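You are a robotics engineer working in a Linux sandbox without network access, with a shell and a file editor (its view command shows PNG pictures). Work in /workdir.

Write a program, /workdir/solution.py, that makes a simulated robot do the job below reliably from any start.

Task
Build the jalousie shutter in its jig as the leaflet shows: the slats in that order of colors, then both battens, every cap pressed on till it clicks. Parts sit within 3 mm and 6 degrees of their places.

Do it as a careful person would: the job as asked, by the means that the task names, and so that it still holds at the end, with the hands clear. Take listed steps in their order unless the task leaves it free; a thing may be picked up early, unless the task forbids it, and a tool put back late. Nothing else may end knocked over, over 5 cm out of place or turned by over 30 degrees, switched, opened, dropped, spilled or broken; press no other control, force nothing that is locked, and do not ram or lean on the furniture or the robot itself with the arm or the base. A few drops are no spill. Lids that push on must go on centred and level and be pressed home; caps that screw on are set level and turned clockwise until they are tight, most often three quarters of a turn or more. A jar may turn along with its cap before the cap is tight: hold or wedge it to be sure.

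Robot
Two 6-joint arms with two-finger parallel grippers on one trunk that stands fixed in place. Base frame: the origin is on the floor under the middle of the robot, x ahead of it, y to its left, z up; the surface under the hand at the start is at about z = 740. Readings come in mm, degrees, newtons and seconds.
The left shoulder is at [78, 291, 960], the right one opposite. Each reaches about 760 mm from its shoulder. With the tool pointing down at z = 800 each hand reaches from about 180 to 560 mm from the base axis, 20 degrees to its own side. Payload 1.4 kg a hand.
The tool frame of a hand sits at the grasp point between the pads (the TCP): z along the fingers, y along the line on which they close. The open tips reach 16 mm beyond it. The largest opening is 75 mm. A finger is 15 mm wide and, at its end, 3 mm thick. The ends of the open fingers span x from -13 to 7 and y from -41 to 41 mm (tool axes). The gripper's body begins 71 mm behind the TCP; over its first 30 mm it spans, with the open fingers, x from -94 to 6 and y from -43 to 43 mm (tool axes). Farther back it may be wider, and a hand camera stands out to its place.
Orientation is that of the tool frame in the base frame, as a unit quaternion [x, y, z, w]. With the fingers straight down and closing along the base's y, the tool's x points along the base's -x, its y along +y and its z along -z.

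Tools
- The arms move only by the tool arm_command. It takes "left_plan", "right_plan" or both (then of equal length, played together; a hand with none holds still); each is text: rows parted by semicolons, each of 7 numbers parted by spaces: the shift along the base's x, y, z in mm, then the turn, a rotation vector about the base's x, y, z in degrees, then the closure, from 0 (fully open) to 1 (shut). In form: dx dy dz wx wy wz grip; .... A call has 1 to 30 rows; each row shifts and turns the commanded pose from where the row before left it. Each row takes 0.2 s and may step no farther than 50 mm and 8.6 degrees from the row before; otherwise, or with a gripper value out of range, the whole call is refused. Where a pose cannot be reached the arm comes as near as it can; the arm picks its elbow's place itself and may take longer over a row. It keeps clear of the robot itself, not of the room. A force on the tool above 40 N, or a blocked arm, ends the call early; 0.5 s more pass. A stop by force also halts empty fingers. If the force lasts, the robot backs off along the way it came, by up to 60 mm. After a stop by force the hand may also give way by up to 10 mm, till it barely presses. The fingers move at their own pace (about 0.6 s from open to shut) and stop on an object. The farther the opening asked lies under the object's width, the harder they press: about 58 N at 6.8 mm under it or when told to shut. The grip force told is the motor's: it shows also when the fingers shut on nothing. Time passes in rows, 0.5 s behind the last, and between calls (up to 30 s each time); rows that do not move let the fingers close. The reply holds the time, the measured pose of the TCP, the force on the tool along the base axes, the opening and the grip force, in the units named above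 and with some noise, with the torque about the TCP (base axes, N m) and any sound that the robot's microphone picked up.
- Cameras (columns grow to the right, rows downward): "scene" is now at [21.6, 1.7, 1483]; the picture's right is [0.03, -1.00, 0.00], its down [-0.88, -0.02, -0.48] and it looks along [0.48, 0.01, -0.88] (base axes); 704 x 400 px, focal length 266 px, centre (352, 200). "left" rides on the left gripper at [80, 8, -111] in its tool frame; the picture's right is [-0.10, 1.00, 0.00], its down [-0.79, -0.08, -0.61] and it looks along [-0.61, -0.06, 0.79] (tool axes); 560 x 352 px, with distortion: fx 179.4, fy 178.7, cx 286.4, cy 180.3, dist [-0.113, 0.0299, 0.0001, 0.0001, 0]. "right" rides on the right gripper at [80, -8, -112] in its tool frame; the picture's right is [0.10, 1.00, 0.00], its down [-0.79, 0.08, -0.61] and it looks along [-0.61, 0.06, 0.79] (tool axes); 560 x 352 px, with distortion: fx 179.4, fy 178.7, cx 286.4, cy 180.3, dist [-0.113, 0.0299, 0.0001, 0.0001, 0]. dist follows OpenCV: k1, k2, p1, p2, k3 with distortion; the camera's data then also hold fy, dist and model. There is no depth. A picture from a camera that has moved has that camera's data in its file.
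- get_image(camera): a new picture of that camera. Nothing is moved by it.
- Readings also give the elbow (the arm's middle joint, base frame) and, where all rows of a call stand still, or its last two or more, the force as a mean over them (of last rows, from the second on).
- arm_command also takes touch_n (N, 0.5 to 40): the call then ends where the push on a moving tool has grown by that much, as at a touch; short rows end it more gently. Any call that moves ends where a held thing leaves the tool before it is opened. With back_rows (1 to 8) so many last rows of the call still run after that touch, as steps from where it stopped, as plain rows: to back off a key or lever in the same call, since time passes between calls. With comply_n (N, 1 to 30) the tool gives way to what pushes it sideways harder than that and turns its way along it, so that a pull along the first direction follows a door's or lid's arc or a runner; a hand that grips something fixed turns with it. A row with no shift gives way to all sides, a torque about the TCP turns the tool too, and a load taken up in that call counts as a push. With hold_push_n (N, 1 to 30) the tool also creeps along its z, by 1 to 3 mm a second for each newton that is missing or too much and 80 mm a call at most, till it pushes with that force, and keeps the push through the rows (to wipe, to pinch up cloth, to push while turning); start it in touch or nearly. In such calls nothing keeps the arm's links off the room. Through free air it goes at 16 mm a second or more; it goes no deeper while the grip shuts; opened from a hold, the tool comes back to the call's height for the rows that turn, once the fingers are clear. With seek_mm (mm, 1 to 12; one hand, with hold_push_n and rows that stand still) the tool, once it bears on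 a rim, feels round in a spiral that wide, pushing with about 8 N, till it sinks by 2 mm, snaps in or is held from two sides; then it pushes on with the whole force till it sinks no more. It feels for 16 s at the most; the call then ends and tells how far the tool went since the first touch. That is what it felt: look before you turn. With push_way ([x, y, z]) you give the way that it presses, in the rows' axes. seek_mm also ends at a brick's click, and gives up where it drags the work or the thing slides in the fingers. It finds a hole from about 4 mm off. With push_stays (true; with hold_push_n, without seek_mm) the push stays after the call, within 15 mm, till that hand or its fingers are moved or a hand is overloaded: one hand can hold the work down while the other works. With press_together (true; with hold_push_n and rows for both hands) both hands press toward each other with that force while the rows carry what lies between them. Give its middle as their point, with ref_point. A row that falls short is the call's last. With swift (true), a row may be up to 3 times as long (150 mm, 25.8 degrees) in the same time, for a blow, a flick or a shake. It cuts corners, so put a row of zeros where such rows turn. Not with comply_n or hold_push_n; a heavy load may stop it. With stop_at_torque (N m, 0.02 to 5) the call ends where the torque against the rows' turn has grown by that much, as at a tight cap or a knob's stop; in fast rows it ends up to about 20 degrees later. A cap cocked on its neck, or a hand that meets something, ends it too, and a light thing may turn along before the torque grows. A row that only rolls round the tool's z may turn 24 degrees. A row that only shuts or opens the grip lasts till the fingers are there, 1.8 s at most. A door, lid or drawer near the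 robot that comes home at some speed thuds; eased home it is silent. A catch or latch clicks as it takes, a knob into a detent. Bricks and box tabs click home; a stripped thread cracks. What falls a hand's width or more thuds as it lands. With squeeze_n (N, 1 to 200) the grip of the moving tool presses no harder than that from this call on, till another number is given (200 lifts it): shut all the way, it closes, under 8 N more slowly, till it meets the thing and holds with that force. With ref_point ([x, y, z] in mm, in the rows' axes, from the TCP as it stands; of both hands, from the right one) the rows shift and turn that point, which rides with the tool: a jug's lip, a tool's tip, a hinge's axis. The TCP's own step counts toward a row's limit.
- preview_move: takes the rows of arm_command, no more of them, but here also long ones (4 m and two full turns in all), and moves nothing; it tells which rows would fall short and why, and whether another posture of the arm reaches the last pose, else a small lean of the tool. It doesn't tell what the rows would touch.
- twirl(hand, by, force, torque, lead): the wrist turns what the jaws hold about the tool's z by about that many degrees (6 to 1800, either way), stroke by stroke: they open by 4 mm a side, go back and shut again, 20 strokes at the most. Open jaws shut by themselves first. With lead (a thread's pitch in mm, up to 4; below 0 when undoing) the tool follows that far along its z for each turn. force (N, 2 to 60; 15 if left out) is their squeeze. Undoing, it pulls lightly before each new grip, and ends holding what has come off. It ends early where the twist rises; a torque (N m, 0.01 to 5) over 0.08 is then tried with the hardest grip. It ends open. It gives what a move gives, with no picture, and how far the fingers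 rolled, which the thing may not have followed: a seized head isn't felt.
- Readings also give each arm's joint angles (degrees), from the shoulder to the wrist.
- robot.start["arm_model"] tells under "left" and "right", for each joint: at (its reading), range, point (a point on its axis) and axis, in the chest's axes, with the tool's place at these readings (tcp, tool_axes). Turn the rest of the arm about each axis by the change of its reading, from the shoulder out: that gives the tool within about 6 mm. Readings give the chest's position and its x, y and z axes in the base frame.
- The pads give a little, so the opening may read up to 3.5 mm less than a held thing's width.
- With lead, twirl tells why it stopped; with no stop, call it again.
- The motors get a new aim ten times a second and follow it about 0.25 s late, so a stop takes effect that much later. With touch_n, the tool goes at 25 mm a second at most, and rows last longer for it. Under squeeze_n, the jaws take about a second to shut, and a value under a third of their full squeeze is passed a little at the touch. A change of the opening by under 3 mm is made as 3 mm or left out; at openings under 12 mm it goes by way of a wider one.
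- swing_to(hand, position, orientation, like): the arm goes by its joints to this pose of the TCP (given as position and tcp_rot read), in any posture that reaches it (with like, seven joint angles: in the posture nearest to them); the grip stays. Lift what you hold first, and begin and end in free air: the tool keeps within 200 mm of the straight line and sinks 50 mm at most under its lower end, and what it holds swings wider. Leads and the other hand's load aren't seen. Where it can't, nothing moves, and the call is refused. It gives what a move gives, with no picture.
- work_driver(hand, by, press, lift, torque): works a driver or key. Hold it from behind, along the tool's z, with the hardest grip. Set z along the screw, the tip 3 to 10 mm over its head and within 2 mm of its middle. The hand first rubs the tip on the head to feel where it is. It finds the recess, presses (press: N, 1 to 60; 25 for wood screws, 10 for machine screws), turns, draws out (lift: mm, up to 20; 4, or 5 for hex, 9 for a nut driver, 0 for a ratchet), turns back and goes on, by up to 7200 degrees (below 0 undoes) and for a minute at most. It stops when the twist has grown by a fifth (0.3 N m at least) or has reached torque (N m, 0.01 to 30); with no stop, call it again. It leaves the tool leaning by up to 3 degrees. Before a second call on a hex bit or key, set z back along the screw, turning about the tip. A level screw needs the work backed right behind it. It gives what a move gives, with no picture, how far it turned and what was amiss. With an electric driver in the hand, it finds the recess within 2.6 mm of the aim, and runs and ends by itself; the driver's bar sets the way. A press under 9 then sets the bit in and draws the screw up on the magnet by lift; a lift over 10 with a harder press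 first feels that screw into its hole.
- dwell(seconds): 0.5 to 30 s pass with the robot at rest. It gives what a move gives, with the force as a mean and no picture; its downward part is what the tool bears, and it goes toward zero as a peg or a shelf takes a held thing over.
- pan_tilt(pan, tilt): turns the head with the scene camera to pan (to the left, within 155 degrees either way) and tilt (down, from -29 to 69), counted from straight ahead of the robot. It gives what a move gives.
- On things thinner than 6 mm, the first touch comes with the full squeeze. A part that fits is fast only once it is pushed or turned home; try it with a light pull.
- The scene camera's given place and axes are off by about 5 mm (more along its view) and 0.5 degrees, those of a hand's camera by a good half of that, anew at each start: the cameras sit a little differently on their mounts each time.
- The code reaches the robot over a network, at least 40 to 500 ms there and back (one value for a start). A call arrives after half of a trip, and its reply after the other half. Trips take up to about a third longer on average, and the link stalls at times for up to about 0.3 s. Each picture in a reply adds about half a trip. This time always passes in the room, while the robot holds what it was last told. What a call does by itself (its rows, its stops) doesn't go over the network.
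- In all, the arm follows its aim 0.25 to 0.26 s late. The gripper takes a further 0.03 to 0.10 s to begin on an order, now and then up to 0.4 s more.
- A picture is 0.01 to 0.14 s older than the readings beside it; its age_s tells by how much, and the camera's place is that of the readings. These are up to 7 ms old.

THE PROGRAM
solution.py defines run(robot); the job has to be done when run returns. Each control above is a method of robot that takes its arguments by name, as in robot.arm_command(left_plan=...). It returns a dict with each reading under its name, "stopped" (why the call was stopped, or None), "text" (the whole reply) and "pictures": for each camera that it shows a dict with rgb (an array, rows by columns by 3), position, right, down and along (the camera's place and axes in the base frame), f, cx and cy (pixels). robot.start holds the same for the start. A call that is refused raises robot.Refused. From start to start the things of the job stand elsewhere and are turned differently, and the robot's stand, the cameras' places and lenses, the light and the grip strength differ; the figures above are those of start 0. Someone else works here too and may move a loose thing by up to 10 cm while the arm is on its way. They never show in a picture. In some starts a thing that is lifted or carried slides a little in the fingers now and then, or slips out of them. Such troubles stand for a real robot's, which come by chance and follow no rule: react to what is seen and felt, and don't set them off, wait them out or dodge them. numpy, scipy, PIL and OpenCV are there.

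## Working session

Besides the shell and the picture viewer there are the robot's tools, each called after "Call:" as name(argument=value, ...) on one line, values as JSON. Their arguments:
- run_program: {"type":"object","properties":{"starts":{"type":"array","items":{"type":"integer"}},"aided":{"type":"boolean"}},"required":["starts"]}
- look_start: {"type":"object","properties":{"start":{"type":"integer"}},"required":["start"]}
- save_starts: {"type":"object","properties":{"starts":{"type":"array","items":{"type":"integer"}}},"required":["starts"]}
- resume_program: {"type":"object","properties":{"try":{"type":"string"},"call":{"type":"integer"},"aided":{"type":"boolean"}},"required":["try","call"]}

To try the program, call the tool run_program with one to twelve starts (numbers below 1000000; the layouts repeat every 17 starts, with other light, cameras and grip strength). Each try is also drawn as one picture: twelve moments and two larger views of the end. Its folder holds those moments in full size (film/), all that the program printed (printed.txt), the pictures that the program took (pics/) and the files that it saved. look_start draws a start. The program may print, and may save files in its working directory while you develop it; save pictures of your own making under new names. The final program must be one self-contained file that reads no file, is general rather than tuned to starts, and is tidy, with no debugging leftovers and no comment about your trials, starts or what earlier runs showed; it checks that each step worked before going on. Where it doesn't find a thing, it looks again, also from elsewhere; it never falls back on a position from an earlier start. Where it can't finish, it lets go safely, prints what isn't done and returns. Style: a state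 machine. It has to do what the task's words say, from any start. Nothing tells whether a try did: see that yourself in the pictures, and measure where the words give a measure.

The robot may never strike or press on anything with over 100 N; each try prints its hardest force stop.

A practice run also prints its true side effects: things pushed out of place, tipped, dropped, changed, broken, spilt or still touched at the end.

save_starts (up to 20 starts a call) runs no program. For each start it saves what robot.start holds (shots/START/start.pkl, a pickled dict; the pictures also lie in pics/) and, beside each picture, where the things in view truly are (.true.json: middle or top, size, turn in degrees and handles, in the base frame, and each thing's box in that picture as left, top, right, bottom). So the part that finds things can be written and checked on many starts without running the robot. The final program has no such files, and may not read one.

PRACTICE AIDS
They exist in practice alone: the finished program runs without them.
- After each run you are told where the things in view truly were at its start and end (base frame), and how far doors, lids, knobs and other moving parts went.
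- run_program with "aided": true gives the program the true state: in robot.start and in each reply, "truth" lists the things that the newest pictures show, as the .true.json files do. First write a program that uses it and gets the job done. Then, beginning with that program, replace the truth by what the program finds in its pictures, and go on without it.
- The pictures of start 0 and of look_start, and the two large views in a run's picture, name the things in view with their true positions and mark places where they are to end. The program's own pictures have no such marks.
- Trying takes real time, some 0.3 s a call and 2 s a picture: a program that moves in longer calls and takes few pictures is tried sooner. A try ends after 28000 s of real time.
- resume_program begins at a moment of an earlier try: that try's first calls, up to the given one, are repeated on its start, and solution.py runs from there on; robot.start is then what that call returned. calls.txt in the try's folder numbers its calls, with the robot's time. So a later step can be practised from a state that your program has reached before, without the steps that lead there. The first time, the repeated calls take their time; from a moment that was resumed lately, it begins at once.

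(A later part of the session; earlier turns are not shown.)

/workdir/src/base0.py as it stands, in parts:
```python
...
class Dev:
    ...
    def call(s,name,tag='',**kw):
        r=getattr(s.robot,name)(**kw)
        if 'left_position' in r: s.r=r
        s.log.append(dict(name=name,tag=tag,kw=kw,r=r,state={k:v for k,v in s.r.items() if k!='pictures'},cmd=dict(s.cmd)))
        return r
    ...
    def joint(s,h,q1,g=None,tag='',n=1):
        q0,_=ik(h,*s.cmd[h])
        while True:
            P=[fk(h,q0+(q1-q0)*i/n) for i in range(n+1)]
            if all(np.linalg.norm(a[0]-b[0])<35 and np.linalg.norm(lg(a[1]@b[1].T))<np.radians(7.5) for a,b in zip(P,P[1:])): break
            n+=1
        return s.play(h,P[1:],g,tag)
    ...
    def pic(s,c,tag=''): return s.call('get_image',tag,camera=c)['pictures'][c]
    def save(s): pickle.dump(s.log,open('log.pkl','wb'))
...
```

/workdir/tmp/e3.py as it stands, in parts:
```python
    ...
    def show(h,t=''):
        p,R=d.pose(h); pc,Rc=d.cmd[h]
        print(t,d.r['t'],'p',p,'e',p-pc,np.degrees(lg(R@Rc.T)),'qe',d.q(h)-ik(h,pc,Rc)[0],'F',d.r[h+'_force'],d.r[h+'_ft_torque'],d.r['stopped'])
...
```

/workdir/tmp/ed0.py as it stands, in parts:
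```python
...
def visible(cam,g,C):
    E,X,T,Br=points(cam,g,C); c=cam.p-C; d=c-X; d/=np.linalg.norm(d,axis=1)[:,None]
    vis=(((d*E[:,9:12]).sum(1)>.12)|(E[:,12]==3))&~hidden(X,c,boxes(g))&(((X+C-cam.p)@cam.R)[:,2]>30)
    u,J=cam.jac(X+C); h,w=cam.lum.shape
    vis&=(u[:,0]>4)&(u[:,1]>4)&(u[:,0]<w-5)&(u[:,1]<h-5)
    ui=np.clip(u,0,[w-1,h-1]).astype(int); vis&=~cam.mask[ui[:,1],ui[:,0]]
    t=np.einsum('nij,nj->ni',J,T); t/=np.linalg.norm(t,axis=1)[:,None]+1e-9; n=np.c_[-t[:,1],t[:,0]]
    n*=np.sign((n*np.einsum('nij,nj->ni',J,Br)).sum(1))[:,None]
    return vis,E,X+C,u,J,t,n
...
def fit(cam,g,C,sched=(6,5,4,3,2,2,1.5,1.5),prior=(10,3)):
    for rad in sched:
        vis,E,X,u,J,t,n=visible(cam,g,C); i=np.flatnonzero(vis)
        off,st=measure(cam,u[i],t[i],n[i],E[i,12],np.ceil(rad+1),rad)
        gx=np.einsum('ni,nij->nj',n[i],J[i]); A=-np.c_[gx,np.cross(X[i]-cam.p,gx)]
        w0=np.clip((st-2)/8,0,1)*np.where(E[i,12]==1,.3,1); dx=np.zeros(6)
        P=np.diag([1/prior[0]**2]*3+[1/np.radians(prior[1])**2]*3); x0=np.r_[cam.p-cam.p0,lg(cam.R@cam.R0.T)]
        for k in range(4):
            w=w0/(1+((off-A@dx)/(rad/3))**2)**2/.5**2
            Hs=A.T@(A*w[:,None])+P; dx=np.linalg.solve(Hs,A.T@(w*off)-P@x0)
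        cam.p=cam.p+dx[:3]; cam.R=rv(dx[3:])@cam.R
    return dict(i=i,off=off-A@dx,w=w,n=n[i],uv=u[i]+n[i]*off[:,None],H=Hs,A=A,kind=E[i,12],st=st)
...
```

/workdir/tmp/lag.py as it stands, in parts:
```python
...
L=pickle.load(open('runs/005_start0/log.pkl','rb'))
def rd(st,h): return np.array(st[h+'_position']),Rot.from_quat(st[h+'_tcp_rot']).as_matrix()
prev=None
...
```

View /workdir/tmp/z.png

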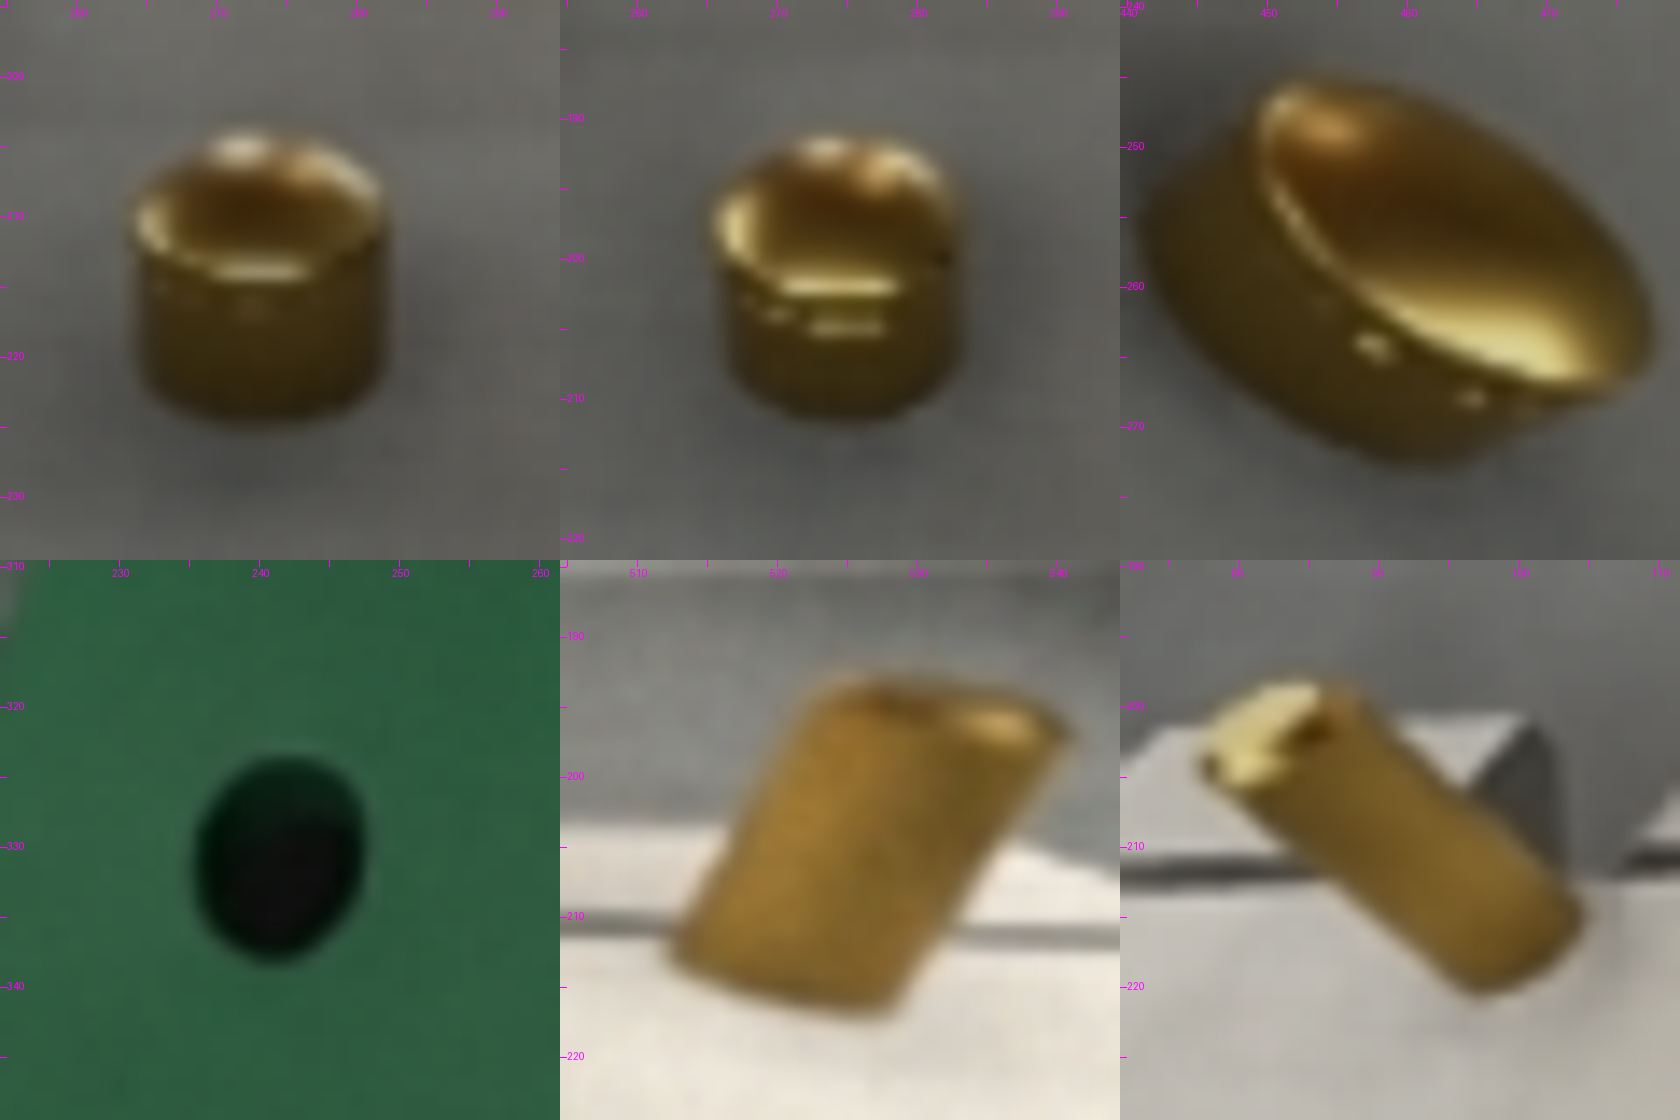

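```bash
mkdir -p /workdir/src && cd /workdir && cat > src/a_geo.py <<'E'
"""Builds the jalousie shutter in its jig: six slats, two battens, four caps.

The shutter frame is the reference for everything. Cameras and parts are located by fitting
the edges of solid models to the pictures, and each arm is calibrated against the frame as
it works. Lengths are in mm, angles in degrees, and poses are 4 x 4 matrices in the base frame.
"""
import itertools

import cv2
import numpy as np
from scipy.spatial import ConvexHull
from scipy.spatial.transform import Rotation

X, Y, Z = 0, 1, 2
TABLE = 740.0


# ---------------------------------------------------------------- poses

def shift(x=0.0, y=0.0, z=0.0):
    offset = np.stack(np.broadcast_arrays(x, y, z), -1)
    pose = np.tile(np.eye(4), offset.shape[:-1] + (1, 1))
    pose[..., :3, 3] = offset
    return pose


def turn(axis, degrees):
    angle = np.radians(degrees)
    i, j = (axis + 1) % 3, (axis + 2) % 3
    pose = np.tile(np.eye(4), np.shape(angle) + (1, 1))
    pose[..., i, i] = pose[..., j, j] = np.cos(angle)
    pose[..., j, i], pose[..., i, j] = np.sin(angle), -np.sin(angle)
    return pose


def inverse(pose):
    return np.linalg.inv(pose)


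def carry(pose, points):
    return points @ np.swapaxes(pose[..., :3, :3], -1, -2) + pose[..., None, :3, 3]


def difference(start, end):
    """The shift and the rotation vector, along the base axes, from one pose to another."""
    rotation = Rotation.from_matrix(end[..., :3, :3] @ np.swapaxes(start[..., :3, :3], -1, -2))
    return np.concatenate([end[..., :3, 3] - start[..., :3, 3], rotation.as_rotvec(degrees=True)], -1)


def moved(pose, step):
    result = pose.copy()
    result[..., :3, :3] = Rotation.from_rotvec(step[..., 3:], degrees=True).as_matrix() @ pose[..., :3, :3]
    result[..., :3, 3] += step[..., :3]
    return result


def gap(start, end):
    """The distance and the angle between two poses."""
    step = difference(start, end)
    return norm(step[..., :3]), norm(step[..., 3:])


def norm(vectors):
    return np.linalg.norm(vectors, axis=-1)


def unit(vectors):
    return vectors / (norm(vectors)[..., None] + 1e-9)


def grid(*axes):
    return np.array(list(itertools.product(*axes)), float)


DOWN = turn(Y, 180.0)


# ---------------------------------------------------------------- solids

class Solid:
    """A convex body, given by its corners."""

    def __init__(self, corners):
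        hull = ConvexHull(corners)
        self.corners = hull.points[hull.vertices]
        self.triangles = hull.points[hull.simplices]
        self.planes, face = np.unique(hull.equations.round(5) + 0.0, axis=0, return_inverse=True)
        edges = [(np.delete(hull.simplices[a], k), face[a], face[b])
                 for a, beside in enumerate(hull.neighbors) for k, b in enumerate(beside) if face[a] < face[b]]
        self.edges = hull.points[np.array([edge[0] for edge in edges])]
        self.sides = np.array([edge[1:] for edge in edges])

    def distance(self, points):
        """A lower bound of the distance from each point; negative inside."""
        return (points @ self.planes[:, :3].T + self.planes[:, 3]).max(-1)

    def hides(self, points, eye, grown):
        """Tells for each point whether the grown solid lies between it and the eye."""
        height = points @ self.planes[:, :3].T + self.planes[:, 3] - grown
        rise = (eye - points) @ self.planes[:, :3].T + 1e-9
        crossing = -height / rise
        enters = np.where(rise < 0, crossing, 1.0 / norm(eye - points)[:, None]).max(1)
        return enters < np.where(rise > 0, crossing, 1.0).min(1)

    def outline(self, eye, spacing):
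        """Rows of point, tangent and inward direction along the silhouette."""
        facing = self.planes[:, :3] @ eye + self.planes[:, 3] > 0
        middle = self.corners.mean(0)
        rims = self.edges[facing[self.sides[:, 0]] != facing[self.sides[:, 1]]]
        return np.array([(point, unit(b - a), middle - point)
                         for a, b in rims for point in along(a, b, spacing)]).reshape(-1, 3, 3)

    def skin(self, spacing):
        """Points spread over the surface."""
        points = [self.corners]
        for triangle in self.triangles:
            count = int(norm(triangle - np.roll(triangle, 1, 0)).max() / spacing * 2) + 1
            shares = np.array([(i, j, count - i - j) for i in range(count + 1) for j in range(count + 1 - i)])
            points.append(shares @ triangle / count)
        points = np.vstack(points)
        first = np.unique((points / spacing).round(), axis=0, return_index=True)[1]
        return points[np.union1d(first, np.arange(len(self.corners)))]


def along(a, b, spacing):
    count = max(1, int(norm(b - a) / spacing + 0.5))
    return a + (b - a) * (np.arange(count)[:, None] + 0.5) / count


def box(xs, ys, zs):
    return Solid(grid(xs, ys, zs))


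def lathe(profile, x=0.0, y=0.0, facets=16):
    angles = np.linspace(0, 2 * np.pi, facets, endpoint=False)
    return Solid([(x + r * np.cos(a), y + r * np.sin(a), z) for r, z in profile for a in angles])


class Thing:
    """A rigid thing in the room. One with a colour can be located by its edges."""
    spacing = 6.0

    def __init__(self, solids, pose, colour=None):
        self.solids, self.pose, self.colour = solids, pose, colour

    def edges(self, eye):
        return np.concatenate([solid.outline(eye, self.spacing) for solid in self.solids])

    def place(self):
        return self.pose[:3, 3]


# ---------------------------------------------------------------- the kit

FRAME_HALF, FRAME_INSIDE, FRAME_TOP = (98.0, 152.0), (66.7, 122.0), 47.0
GROOVES, GROOVE_SLANT, GROOVE_WIDTH = -105.0 + 36.0 * np.arange(6), 35.0, 7.8
PINS, PIN_RADIUS, PIN_TOP = grid((82.5, -82.5), (-110.0, 110.0)), 2.8, 64.0
SLAT_HALF = np.array([75.0, 3.5, 23.0])
BATTEN_HALF = np.array([152.0, 15.5, 4.0])
CAP_RADIUS, CAP_HEIGHT = 7.8, 13.0
SLAT_COLOURS = ('red', 'yellow', 'blue')


class Frame(Thing):
    """The shutter frame, with its origin on the table, x across its rails and y toward its knob."""

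    def __init__(self, pose):
        (xo, yo), (xi, yi), top = FRAME_HALF, FRAME_INSIDE, FRAME_TOP
        solids = [box((s * xi, s * xo), (-yo, yo), (0, top)) for s in (1, -1)]
        solids += [box((-xo, xo), (s * yi, s * yo), (0, top)) for s in (1, -1)]
        solids.append(lathe([(10, top), (10, 65)], y=137.0, facets=8))
        super().__init__(solids, pose, 'white')
        up, slope = (0, 0, 1), np.tan(np.radians(GROOVE_SLANT))
        half = GROOVE_WIDTH / 2 / np.cos(np.radians(GROOVE_SLANT))
        lines = [((-xo, -148, top), (-xo, 148, top), (1, 0, 0), up), ((-xo, -115, 0), (-xo, 115, 0), up, (-1, 0, 0))]
        for s in (1, -1):
            lines += [((-94, s * yo, top), (94, s * yo, top), (0, -s, 0), up),
                      ((-63, s * yi, top), (63, s * yi, top), (0, s, 0), up),
                      ((-60, s * yi, 0), (60, s * yi, 0), up, (0, -s, 0)),
                      ((s * xi, -115, 0), (s * xi, 115, 0), up, (-s, 0, 0)),
                      ((s * xi, 90, top), (s * xi, 118, top), (s, 0, 0), up)]
            lines += [((s * xi, y + 11, top), (s * xi, y + 24, top), (s, 0, 0), up) for y in GROOVES[:-1]]
            lines += [((s * xi, y + w * half + slope * (top - 8), 8), (s * xi, y + w * half + slope * 10, top - 10),
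                       (0, w, 0), (-s, 0, 0)) for y in GROOVES for w in (1, -1)]
        self.marks = np.array([(point, unit(b - a), bright, face) for a, b, bright, face in np.array(lines, float)
                               for point in along(a, b, 6.0 if a[Z] + b[Z] else 18.0)])

    def edges(self, eye):
        facing = (unit(eye - self.marks[:, 0]) * self.marks[:, 3]).sum(1) > 0.12
        return self.marks[facing, :3]


class Pins(Thing):
    spacing = 2.5

    def __init__(self, pose):
        profile = [(PIN_RADIUS, FRAME_TOP), (PIN_RADIUS, PIN_TOP - 0.6), (PIN_RADIUS - 0.6, PIN_TOP)]
        super().__init__([lathe(profile, x, y, 10) for x, y in PINS], pose, 'brass')


class Slat(Thing):
    """Its x runs along its length, y through its thickness and z across its width."""
    SOLID = box(*zip(-SLAT_HALF, SLAT_HALF))

    def __init__(self, pose, colour):
        super().__init__([self.SOLID], pose, colour)


class Batten(Thing):
    """Its x runs along its length, y across its width and z along its holes."""
    SOLID = box(*zip(-BATTEN_HALF, BATTEN_HALF))

    def __init__(self, pose):
        super().__init__([self.SOLID], pose, 'green')


class Cap(Thing):
    """Its z runs from its mouth to its dome."""
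    SOLID = lathe([(CAP_RADIUS, -6.5), (CAP_RADIUS, 3.5), (6.5, 4.9), (3.5, 6.1), (0.5, 6.5)])
    spacing = 2.0

    def __init__(self, pose):
        super().__init__([self.SOLID], pose, 'brass')
E
cat > src/b_see.py <<'E'


# ---------------------------------------------------------------- pictures

HUES = {'red': (3, 14), 'yellow': (46, 12), 'blue': (218, 22), 'green': (143, 22), 'brass': (40, 22)}


def sample(image, pixels):
    where = pixels.reshape(len(pixels), -1, 2).astype(np.float32)
    values = cv2.remap(image, where[..., 0], where[..., 1], cv2.INTER_LINEAR, borderMode=cv2.BORDER_REPLICATE)
    return values.reshape(pixels.shape[:-1] + image.shape[2:])


class Lens:
    def __init__(self, picture):
        self.focal = np.array([picture['f'], picture.get('fy', picture['f'])], float)
        self.centre = np.array([picture['cx'], picture['cy']], float)
        self.distortion = np.array(picture.get('dist', np.zeros(5)), float)
        self.size = np.array(picture['rgb'].shape[1::-1])

    def pixels(self, points):
        """Where points, given in the camera's axes, appear."""
        flat = points[..., :2] / np.maximum(points[..., 2:], 1.0)
        square = np.minimum((flat ** 2).sum(-1, keepdims=True), 25.0)
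        k1, k2, p1, p2, k3 = self.distortion
        skew = 2 * flat[..., :1] * flat[..., 1:] * (p1, p2) + (square + 2 * flat ** 2) * (p2, p1)
        return (flat * (1 + square * (k1 + square * (k2 + square * k3))) + skew) * self.focal + self.centre

    def rays(self, pixels):
        flat = (np.asarray(pixels, float).reshape(-1, 1, 2) - self.centre) / self.focal
        flat = cv2.undistortPointsIter(flat, np.eye(3), self.distortion, None, None, (cv2.TERM_CRITERIA_COUNT, 30, 0))
        return unit(np.c_[flat[:, 0], np.ones(len(flat))])

    def covers(self, points, border=4):
        pixels = self.pixels(points)
        return (points[..., Z] > 15) & (pixels > border).all(-1) & (pixels < self.size - 1 - border).all(-1)


def camera_pose(picture):
    pose = shift(*picture['position'])
    axes = np.array([picture['right'], picture['down'], picture['along']], float).T
    pose[:3, :3] = Rotation.from_matrix(axes).as_matrix()
    return pose


def hidden(points, eye, things, grown=-0.2):
    result = np.zeros(len(points), bool)
    for thing in things:
        back = inverse(thing.pose)
        local, local_eye = carry(back, points), carry(back, eye[None])[0]
        for solid in thing.solids:
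            result |= solid.hides(local, local_eye, grown)
    return result


class View:
    """A picture, the pose of its camera and the robot's parts that may cover something in it."""

    def __init__(self, picture, pose, robot_parts):
        self.lens, self.pose, self.robot_parts = Lens(picture), pose, robot_parts
        self.rgb = np.asarray(picture['rgb'], np.float32)
        self.hue, saturation, value = cv2.split(cv2.cvtColor(self.rgb, cv2.COLOR_RGB2HSV))
        self.saturation = saturation * value / (value + 8)
        self.shades = {}

    def shade(self, colour):
        """An image that rises by about one from the surroundings into a thing of this colour."""
        if colour not in self.shades:
            if colour == 'white':
                self.shades[colour] = self.rgb.min(2) / 20
            else:
                hue, width = HUES[colour]
                off = np.abs((self.hue - hue + 180) % 360 - 180)
                self.shades[colour] = np.clip((width - off) / 5 + 1, 0, 1) * np.clip(self.saturation * 3 - 0.6, 0, 1.3)
        return self.shades[colour]

    def project(self, points):
        return self.lens.pixels(carry(inverse(self.pose), points))

    def on_level(self, pixels, height):
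        """Where the rays through these pixels meet a level plane."""
        rays, eye = self.lens.rays(pixels) @ self.pose[:3, :3].T, self.pose[:3, 3]
        return eye + rays * (height - eye[Z]) / np.minimum(rays[:, Z:], -1e-3)

    def shows(self, points, others):
        eye = self.pose[:3, 3]
        return (self.lens.covers(carry(inverse(self.pose), points))
                & ~hidden(points, eye, others) & ~hidden(points, eye, self.robot_parts, 1.0))


class Edges:
    """The edge points of a thing that a view should show."""

    def __init__(self, view, thing, things):
        self.view, self.thing = view, thing
        rows = thing.edges(carry(inverse(thing.pose), view.pose[None, :3, 3])[0])
        others = [other for other in things if other is not thing or len(thing.solids) > 1]
        rows = rows[view.shows(carry(thing.pose, rows[:, 0]), others)]
        self.points = carry(thing.pose, rows[:, 0])
        self.pixels = view.project(self.points)
        slopes = np.stack([(view.project(self.points + 0.01 * axis) - self.pixels) * 100 for axis in np.eye(3)], 2)
        tangent, inward = (np.einsum('nij,nj->ni', slopes, rows[:, k] @ thing.pose[:3, :3].T) for k in (1, 2))
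        self.tangents = unit(tangent)
        self.normals = self.tangents[:, ::-1] * (-1, 1)
        self.normals *= np.sign((self.normals * inward).sum(1))[:, None]
        self.gradients = np.einsum('ni,nij->nj', self.normals, slopes)
        self.offsets = self.trust = np.zeros(len(rows))

    def slopes(self, mover):
        """How the points move along their normals, in pixels, as the thing or the camera moves."""
        lever = np.cross(self.points - mover.pose[:3, 3], self.gradients) * np.radians(1)
        return np.c_[self.gradients, lever] * (-1 if mover is self.view else 1)

    def search(self, reach):
        """Finds the picture's edge near each point, along its normal."""
        if not len(self.points):
            return self
        steps = np.arange(-np.ceil(reach) - 3, np.ceil(reach) + 3.1, 0.5)
        pixels = (self.pixels[:, None, None] + self.normals[:, None, None] * steps[:, None, None]
                  + self.tangents[:, None, None] * np.array([-0.8, 0, 0.8])[:, None])
        colours = sample(self.view.rgb, pixels).mean(2)
        shade = sample(self.view.shade(self.thing.colour), pixels).mean(2)
        change = colours[:, 2:] - colours[:, :-2]
        change = norm(change[:, :-2] + 2 * change[:, 1:-1] + change[:, 2:]) / 7
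        before, peak, after, steps = change[:, :-2], change[:, 1:-1], change[:, 2:], steps[3:-3]
        trust = np.clip(shade[:, 5:-1] - shade[:, :-6], 0, 1) * np.clip(peak / 8 - 0.25, 0, 1)
        trust *= (peak >= before) & (peak > after)
        best = np.arange(len(trust)), (trust * np.sqrt(peak) * np.exp(-0.5 * (steps / reach) ** 2)).argmax(1)
        bend = np.minimum(before[best] - 2 * peak[best] + after[best], -1e-6)
        self.offsets = steps[best[1]] + np.clip(0.25 * (before[best] - after[best]) / bend, -0.5, 0.5)
        self.trust = trust[best]
        return self


class Fit:
    """Moves a thing or a camera until the pictured edges agree with the model's.

    `pairs` lists the views and things to compare, `spread` how far the pose may be off along the
    base axes, and `reach` how many pixels the first search covers.
    """
    NOISE = 0.5

    def __init__(self, mover, pairs, things, spread, reach):
        start, prior = mover.pose, np.diag(1.0 / np.square(np.array(spread, float)))
        for radius in [*np.geomspace(max(reach, 2.0), 1.5, 2 + int(np.log(max(reach, 2.0)) * 2.5)), 1.5]:
            self.edges = [Edges(view, thing, things).search(radius) for view, thing in pairs]
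            slopes = np.vstack([edges.slopes(mover) for edges in self.edges])
            offsets = np.concatenate([edges.offsets for edges in self.edges])
            trust = np.concatenate([edges.trust for edges in self.edges])
            step, pull = np.zeros(6), prior @ difference(mover.pose, start)
            for _ in range(5):
                weights = trust / (1 + ((offsets - slopes @ step) / (radius / 2.2)) ** 2) ** 2 / self.NOISE ** 2
                self.information = slopes.T @ (slopes * weights[:, None])
                step = np.linalg.solve(self.information + prior, slopes.T @ (weights * offsets) + pull)
            mover.pose = moved(mover.pose, step)
        self.count = int(((np.abs(offsets - slopes @ step) < 0.8) & (trust > 0.25)).sum())
        self.share = self.count / max(len(offsets), 1)
        self.doubt = np.sqrt(np.diag(np.linalg.inv(self.information + prior)))


def turn_to_frame(view, frame, things, swing):
    """Turns a camera, by up to `swing` about each axis, to where the frame's edges lie best."""
    edges = Edges(view, frame, things)
    if not len(edges.points):
        return
    light = cv2.GaussianBlur(view.rgb.min(2), (0, 0), 1.5)
    rise = np.dstack([cv2.Sobel(light, cv2.CV_32F, 1, 0), cv2.Sobel(light, cv2.CV_32F, 0, 1)]) / 8
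    coarse, fine = np.arange(-swing, swing + 0.1, 1.5), np.arange(-swing, swing + 0.1, 0.6)
    turns = grid(fine, fine, coarse) @ view.pose[:3, :3].T
    flow = np.stack([edges.pixels - view.project(carry(moved(view.pose, np.r_[0, 0, 0, axis]) @ inverse(view.pose),
                                                       edges.points)) for axis in np.eye(3)])
    scores = []
    for part in np.array_split(turns, 8):
        found = sample(rise, edges.pixels + np.tensordot(part, flow, 1))
        scores.append(np.tanh(((found * edges.normals).sum(2) - np.abs((found * edges.tangents).sum(2))) / 4).sum(1))
    view.pose = moved(view.pose, np.r_[0, 0, 0, turns[np.concatenate(scores).argmax()]])
E
cat > src/c_kin.py <<'E'


# ---------------------------------------------------------------- the arm's shape

UPPER_ARM, FOREARM, WRIST_LINK, ELBOW_BEND = 264.0, 252.24, 74.0, 13.76
TOOL_OFFSET = np.array([44.0, 0.0, 166.3])
JOINT_RANGE = np.array([[-148, 173], [-88, 118], [0, 160], [-88, 88], [10, 170], [-118, 118]], float)
STRAIGHTEST_ELBOW = 21.0
FULL_OPENING = 75.0


def chain(side, joints):
    """The poses of the six joints and of the tool; `side` is 1 for the right arm and -1 for the left."""
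    q = np.moveaxis(joints, -1, 0)
    steps = [shift(60.0, -300.0 * side, 960.0) @ turn(Z, side * q[0]),
             shift(20.0) @ turn(Y, q[1]),
             shift(z=UPPER_ARM) @ turn(Y, q[2] - ELBOW_BEND),
             shift(z=FOREARM) @ turn(Y, q[3] + ELBOW_BEND - 90),
             shift(WRIST_LINK) @ turn(Z, side * (90 - q[4])),
             turn(X, side * q[5]),
             turn(Y, 90.0) @ shift(*TOOL_OFFSET)]
    return np.stack(list(itertools.accumulate(steps, np.matmul)), -3)


def joint_axes(side, frames):
    return np.stack([frames[..., k, :3, axis] * sign for k, (axis, sign) in
                     enumerate([(Z, side), (Y, 1), (Y, 1), (Y, 1), (Z, -side), (X, side)])], -2)


def jacobian(side, joints):
    """The tool's shift and turn for a degree of each joint."""
    frames = chain(side, joints)
    axes = joint_axes(side, frames)
    shifts = np.cross(axes, frames[..., 6:, :3, 3] - frames[..., :6, :3, 3]) * np.radians(1)
    return np.swapaxes(np.concatenate([shifts, axes], -1), -1, -2)


def solve_joints(side, pose):
    """The joint angles for a pose of the tool, and the distance from shoulder to wrist."""
    wrist = pose[..., :3, 3] - pose[..., :3, :3] @ TOOL_OFFSET - (60.0, -300.0 * side, 960.0)
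    yaw = np.degrees(np.arctan2(wrist[..., Y], wrist[..., X]))
    hand = turn(Z, -yaw) @ pose @ turn(Y, -90.0)
    pitch = np.arctan2(-hand[..., Z, X], hand[..., X, X])
    out = np.hypot(wrist[..., X], wrist[..., Y]) - WRIST_LINK * np.cos(pitch) - 20.0
    up = wrist[..., Z] + WRIST_LINK * np.sin(pitch)
    span = np.hypot(out, up)
    bend = np.arccos(np.clip((span ** 2 - UPPER_ARM ** 2 - FOREARM ** 2) / (2 * UPPER_ARM * FOREARM), -1, 1))
    shoulder = np.degrees(np.arctan2(out, up) - np.arctan2(FOREARM * np.sin(bend), UPPER_ARM + FOREARM * np.cos(bend)))
    elbow = np.degrees(bend) + ELBOW_BEND
    swivel = np.degrees(np.arcsin(np.clip(hand[..., Y, X], -1, 1)))
    roll = np.degrees(np.arctan2(-hand[..., Y, Z], hand[..., Y, Y]))
    return np.stack([side * yaw, shoulder, elbow, np.degrees(pitch) - shoulder - elbow + 90,
                     90 - side * swivel, side * roll], -1), span


def gravity_load(side, joints):
    """Roughly the torque, in N m, that the arm's own weight puts on each joint."""
    frames = chain(side, joints)
    places = frames[..., :3, 3]
    centres = np.stack([(places[..., 1, :] + places[..., 2, :]) / 2, (places[..., 2, :] + places[..., 3, :]) / 2,
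                        places[..., 4, :], carry(frames[..., 6, :, :], np.array([[-35.0, 0, -100]]))[..., 0, :]], -2)
    weights = np.array([15.0, 10.0, 7.0, 8.0]) * (np.array([1, 2, 3, 5]) >= np.arange(6)[:, None])
    levers = weights @ centres - weights.sum(1)[:, None] * places[..., :6, :]
    return (np.cross(levers, (0, 0, -0.001)) * joint_axes(side, frames)).sum(-1)


def finger(side):
    """The tip and the shank of a shut finger, in the tool's axes."""
    end, waist = grid((0, 5), (0, 3.5 * side), (16,)), grid((-15, 5), (0, 7 * side), (-6,))
    root = grid((-55, 5), (3 * side, 24 * side), (-58,))
    return [Solid(np.vstack([end, waist])), Solid(np.vstack([waist, root])), box((-90, 5), (0, 24 * side), (-71, -58))]


FINGERS = {side: finger(side) for side in (1, -1)}
PALM = [box((-94, 6), (-45, 45), (-101, -71)), lathe([(33, -101), (33, -195)], x=-44.0, facets=8)]
CAMERA_BODY = np.array([87.0, 0.0, -120.0])
CAMERA_ROD = along(np.array([-15.0, 0.0, -140.0]), CAMERA_BODY, 12.0)
CAMERA_STALK = [Solid(np.vstack([CAMERA_BODY + grid(*[(-13, 13)] * 3), CAMERA_ROD[0] + grid(*[(-6, 6)] * 3)]))]
LINKS = {1: [box((-40, 40), (-40, 40), (-30, UPPER_ARM + 30))], 2: [box((-60, 35), (-38, 38), (-30, FOREARM + 25))],
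         3: [box((-30, WRIST_LINK + 30), (-38, 38), (-35, 60))]}
E
cat > tmp/t1.py <<'E'
import pickle,sys
exec(''.join(open(f'src/{f}.py').read() for f in ['a_geo','b_see','c_kin']))
np.set_printoptions(suppress=True,linewidth=200,precision=2)
L=pickle.load(open('runs/005_start0/log.pkl','rb'))
E=[]
for l in L:
    st=l['state']
    for h,s in(('left',-1),('right',1)):
        q=np.array(st[h+'_joint angles'])[[0,1,3,4,5,6]]; T=shift(*st[h+'_position']); T[:3,:3]=Rotation.from_quat(st[h+'_tcp_rot']).as_matrix()
        E.append(np.r_[difference(chain(s,q)[6],T),solve_joints(s,T)[0]-q])
print(np.mean(E,0),np.std(E,0)); print(gravity_load(1,q),q); print(jacobian(1,q))
print([len(s.skin(k)) for s,k in zip(FINGERS[1]+PALM,(4,12,16,16,25))])
E
python3 tmp/t1.py; python3 -c "
import pickle; s=pickle.load(open('/workdir/shots/0/start.pkl','rb')); import numpy as np
m=s['arm_model']['right']; P=np.array(m['point']); print(np.diff(P,axis=0))"
```

```text
[-0.1  -0.02  0.03 -0.01  0.01 -0.03 -0.   -0.01  0.01  0.01  0.01  0.01] [0.23 0.24 0.25 0.06 0.07 0.06 0.03 0.06 0.09 0.08 0.06 0.06]
[ 0.    9.91  4.92 -0.07  0.    0.  ] [ 2.1 35.6 76.5 68.  90.3  2.5]
[[-0.26 -1.08 -4.83 -4.19  0.11  0.01]
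 [ 6.61 -0.04 -0.18 -0.15 -2.9   0.77]
 [ 0.   -6.26 -3.58  0.77 -0.02 -0.  ]
 [ 0.   -0.04 -0.04 -0.04 -1.   -0.  ]
 [ 0.    1.    1.    1.   -0.04 -0.01]
 [ 1.    0.    0.    0.    0.   -1.  ]]
[72, 57, 25, 122, 47]
[[  17.7   -9.3   40.9]
 [   0.     0.     0. ]
 [  19.4  -10.2  263.1]
 [ 223.1 -117.3  -10.1]
 [  34.7  -18.3  -74.1]
 [ -35.2   18.1  -35.2]]
```

```bash
cd /workdir; cat > tmp/e4.py <<'E'
def run(robot):
    d=Dev(robot)
    print({h:(d.q(h),d.pose(h)[0]) for h in('left','right')})
    for h in('left','right'): d.joint(h,np.array([-45,5,100,60,90,0.]))
    d.call('pan_tilt',pan=0,tilt=52)
    d.pic('scene'); d.pic('left'); d.pic('right')
    d.save()
E
cat src/base0.py tmp/e4.py > solution.py
```

```text
(no output)
```

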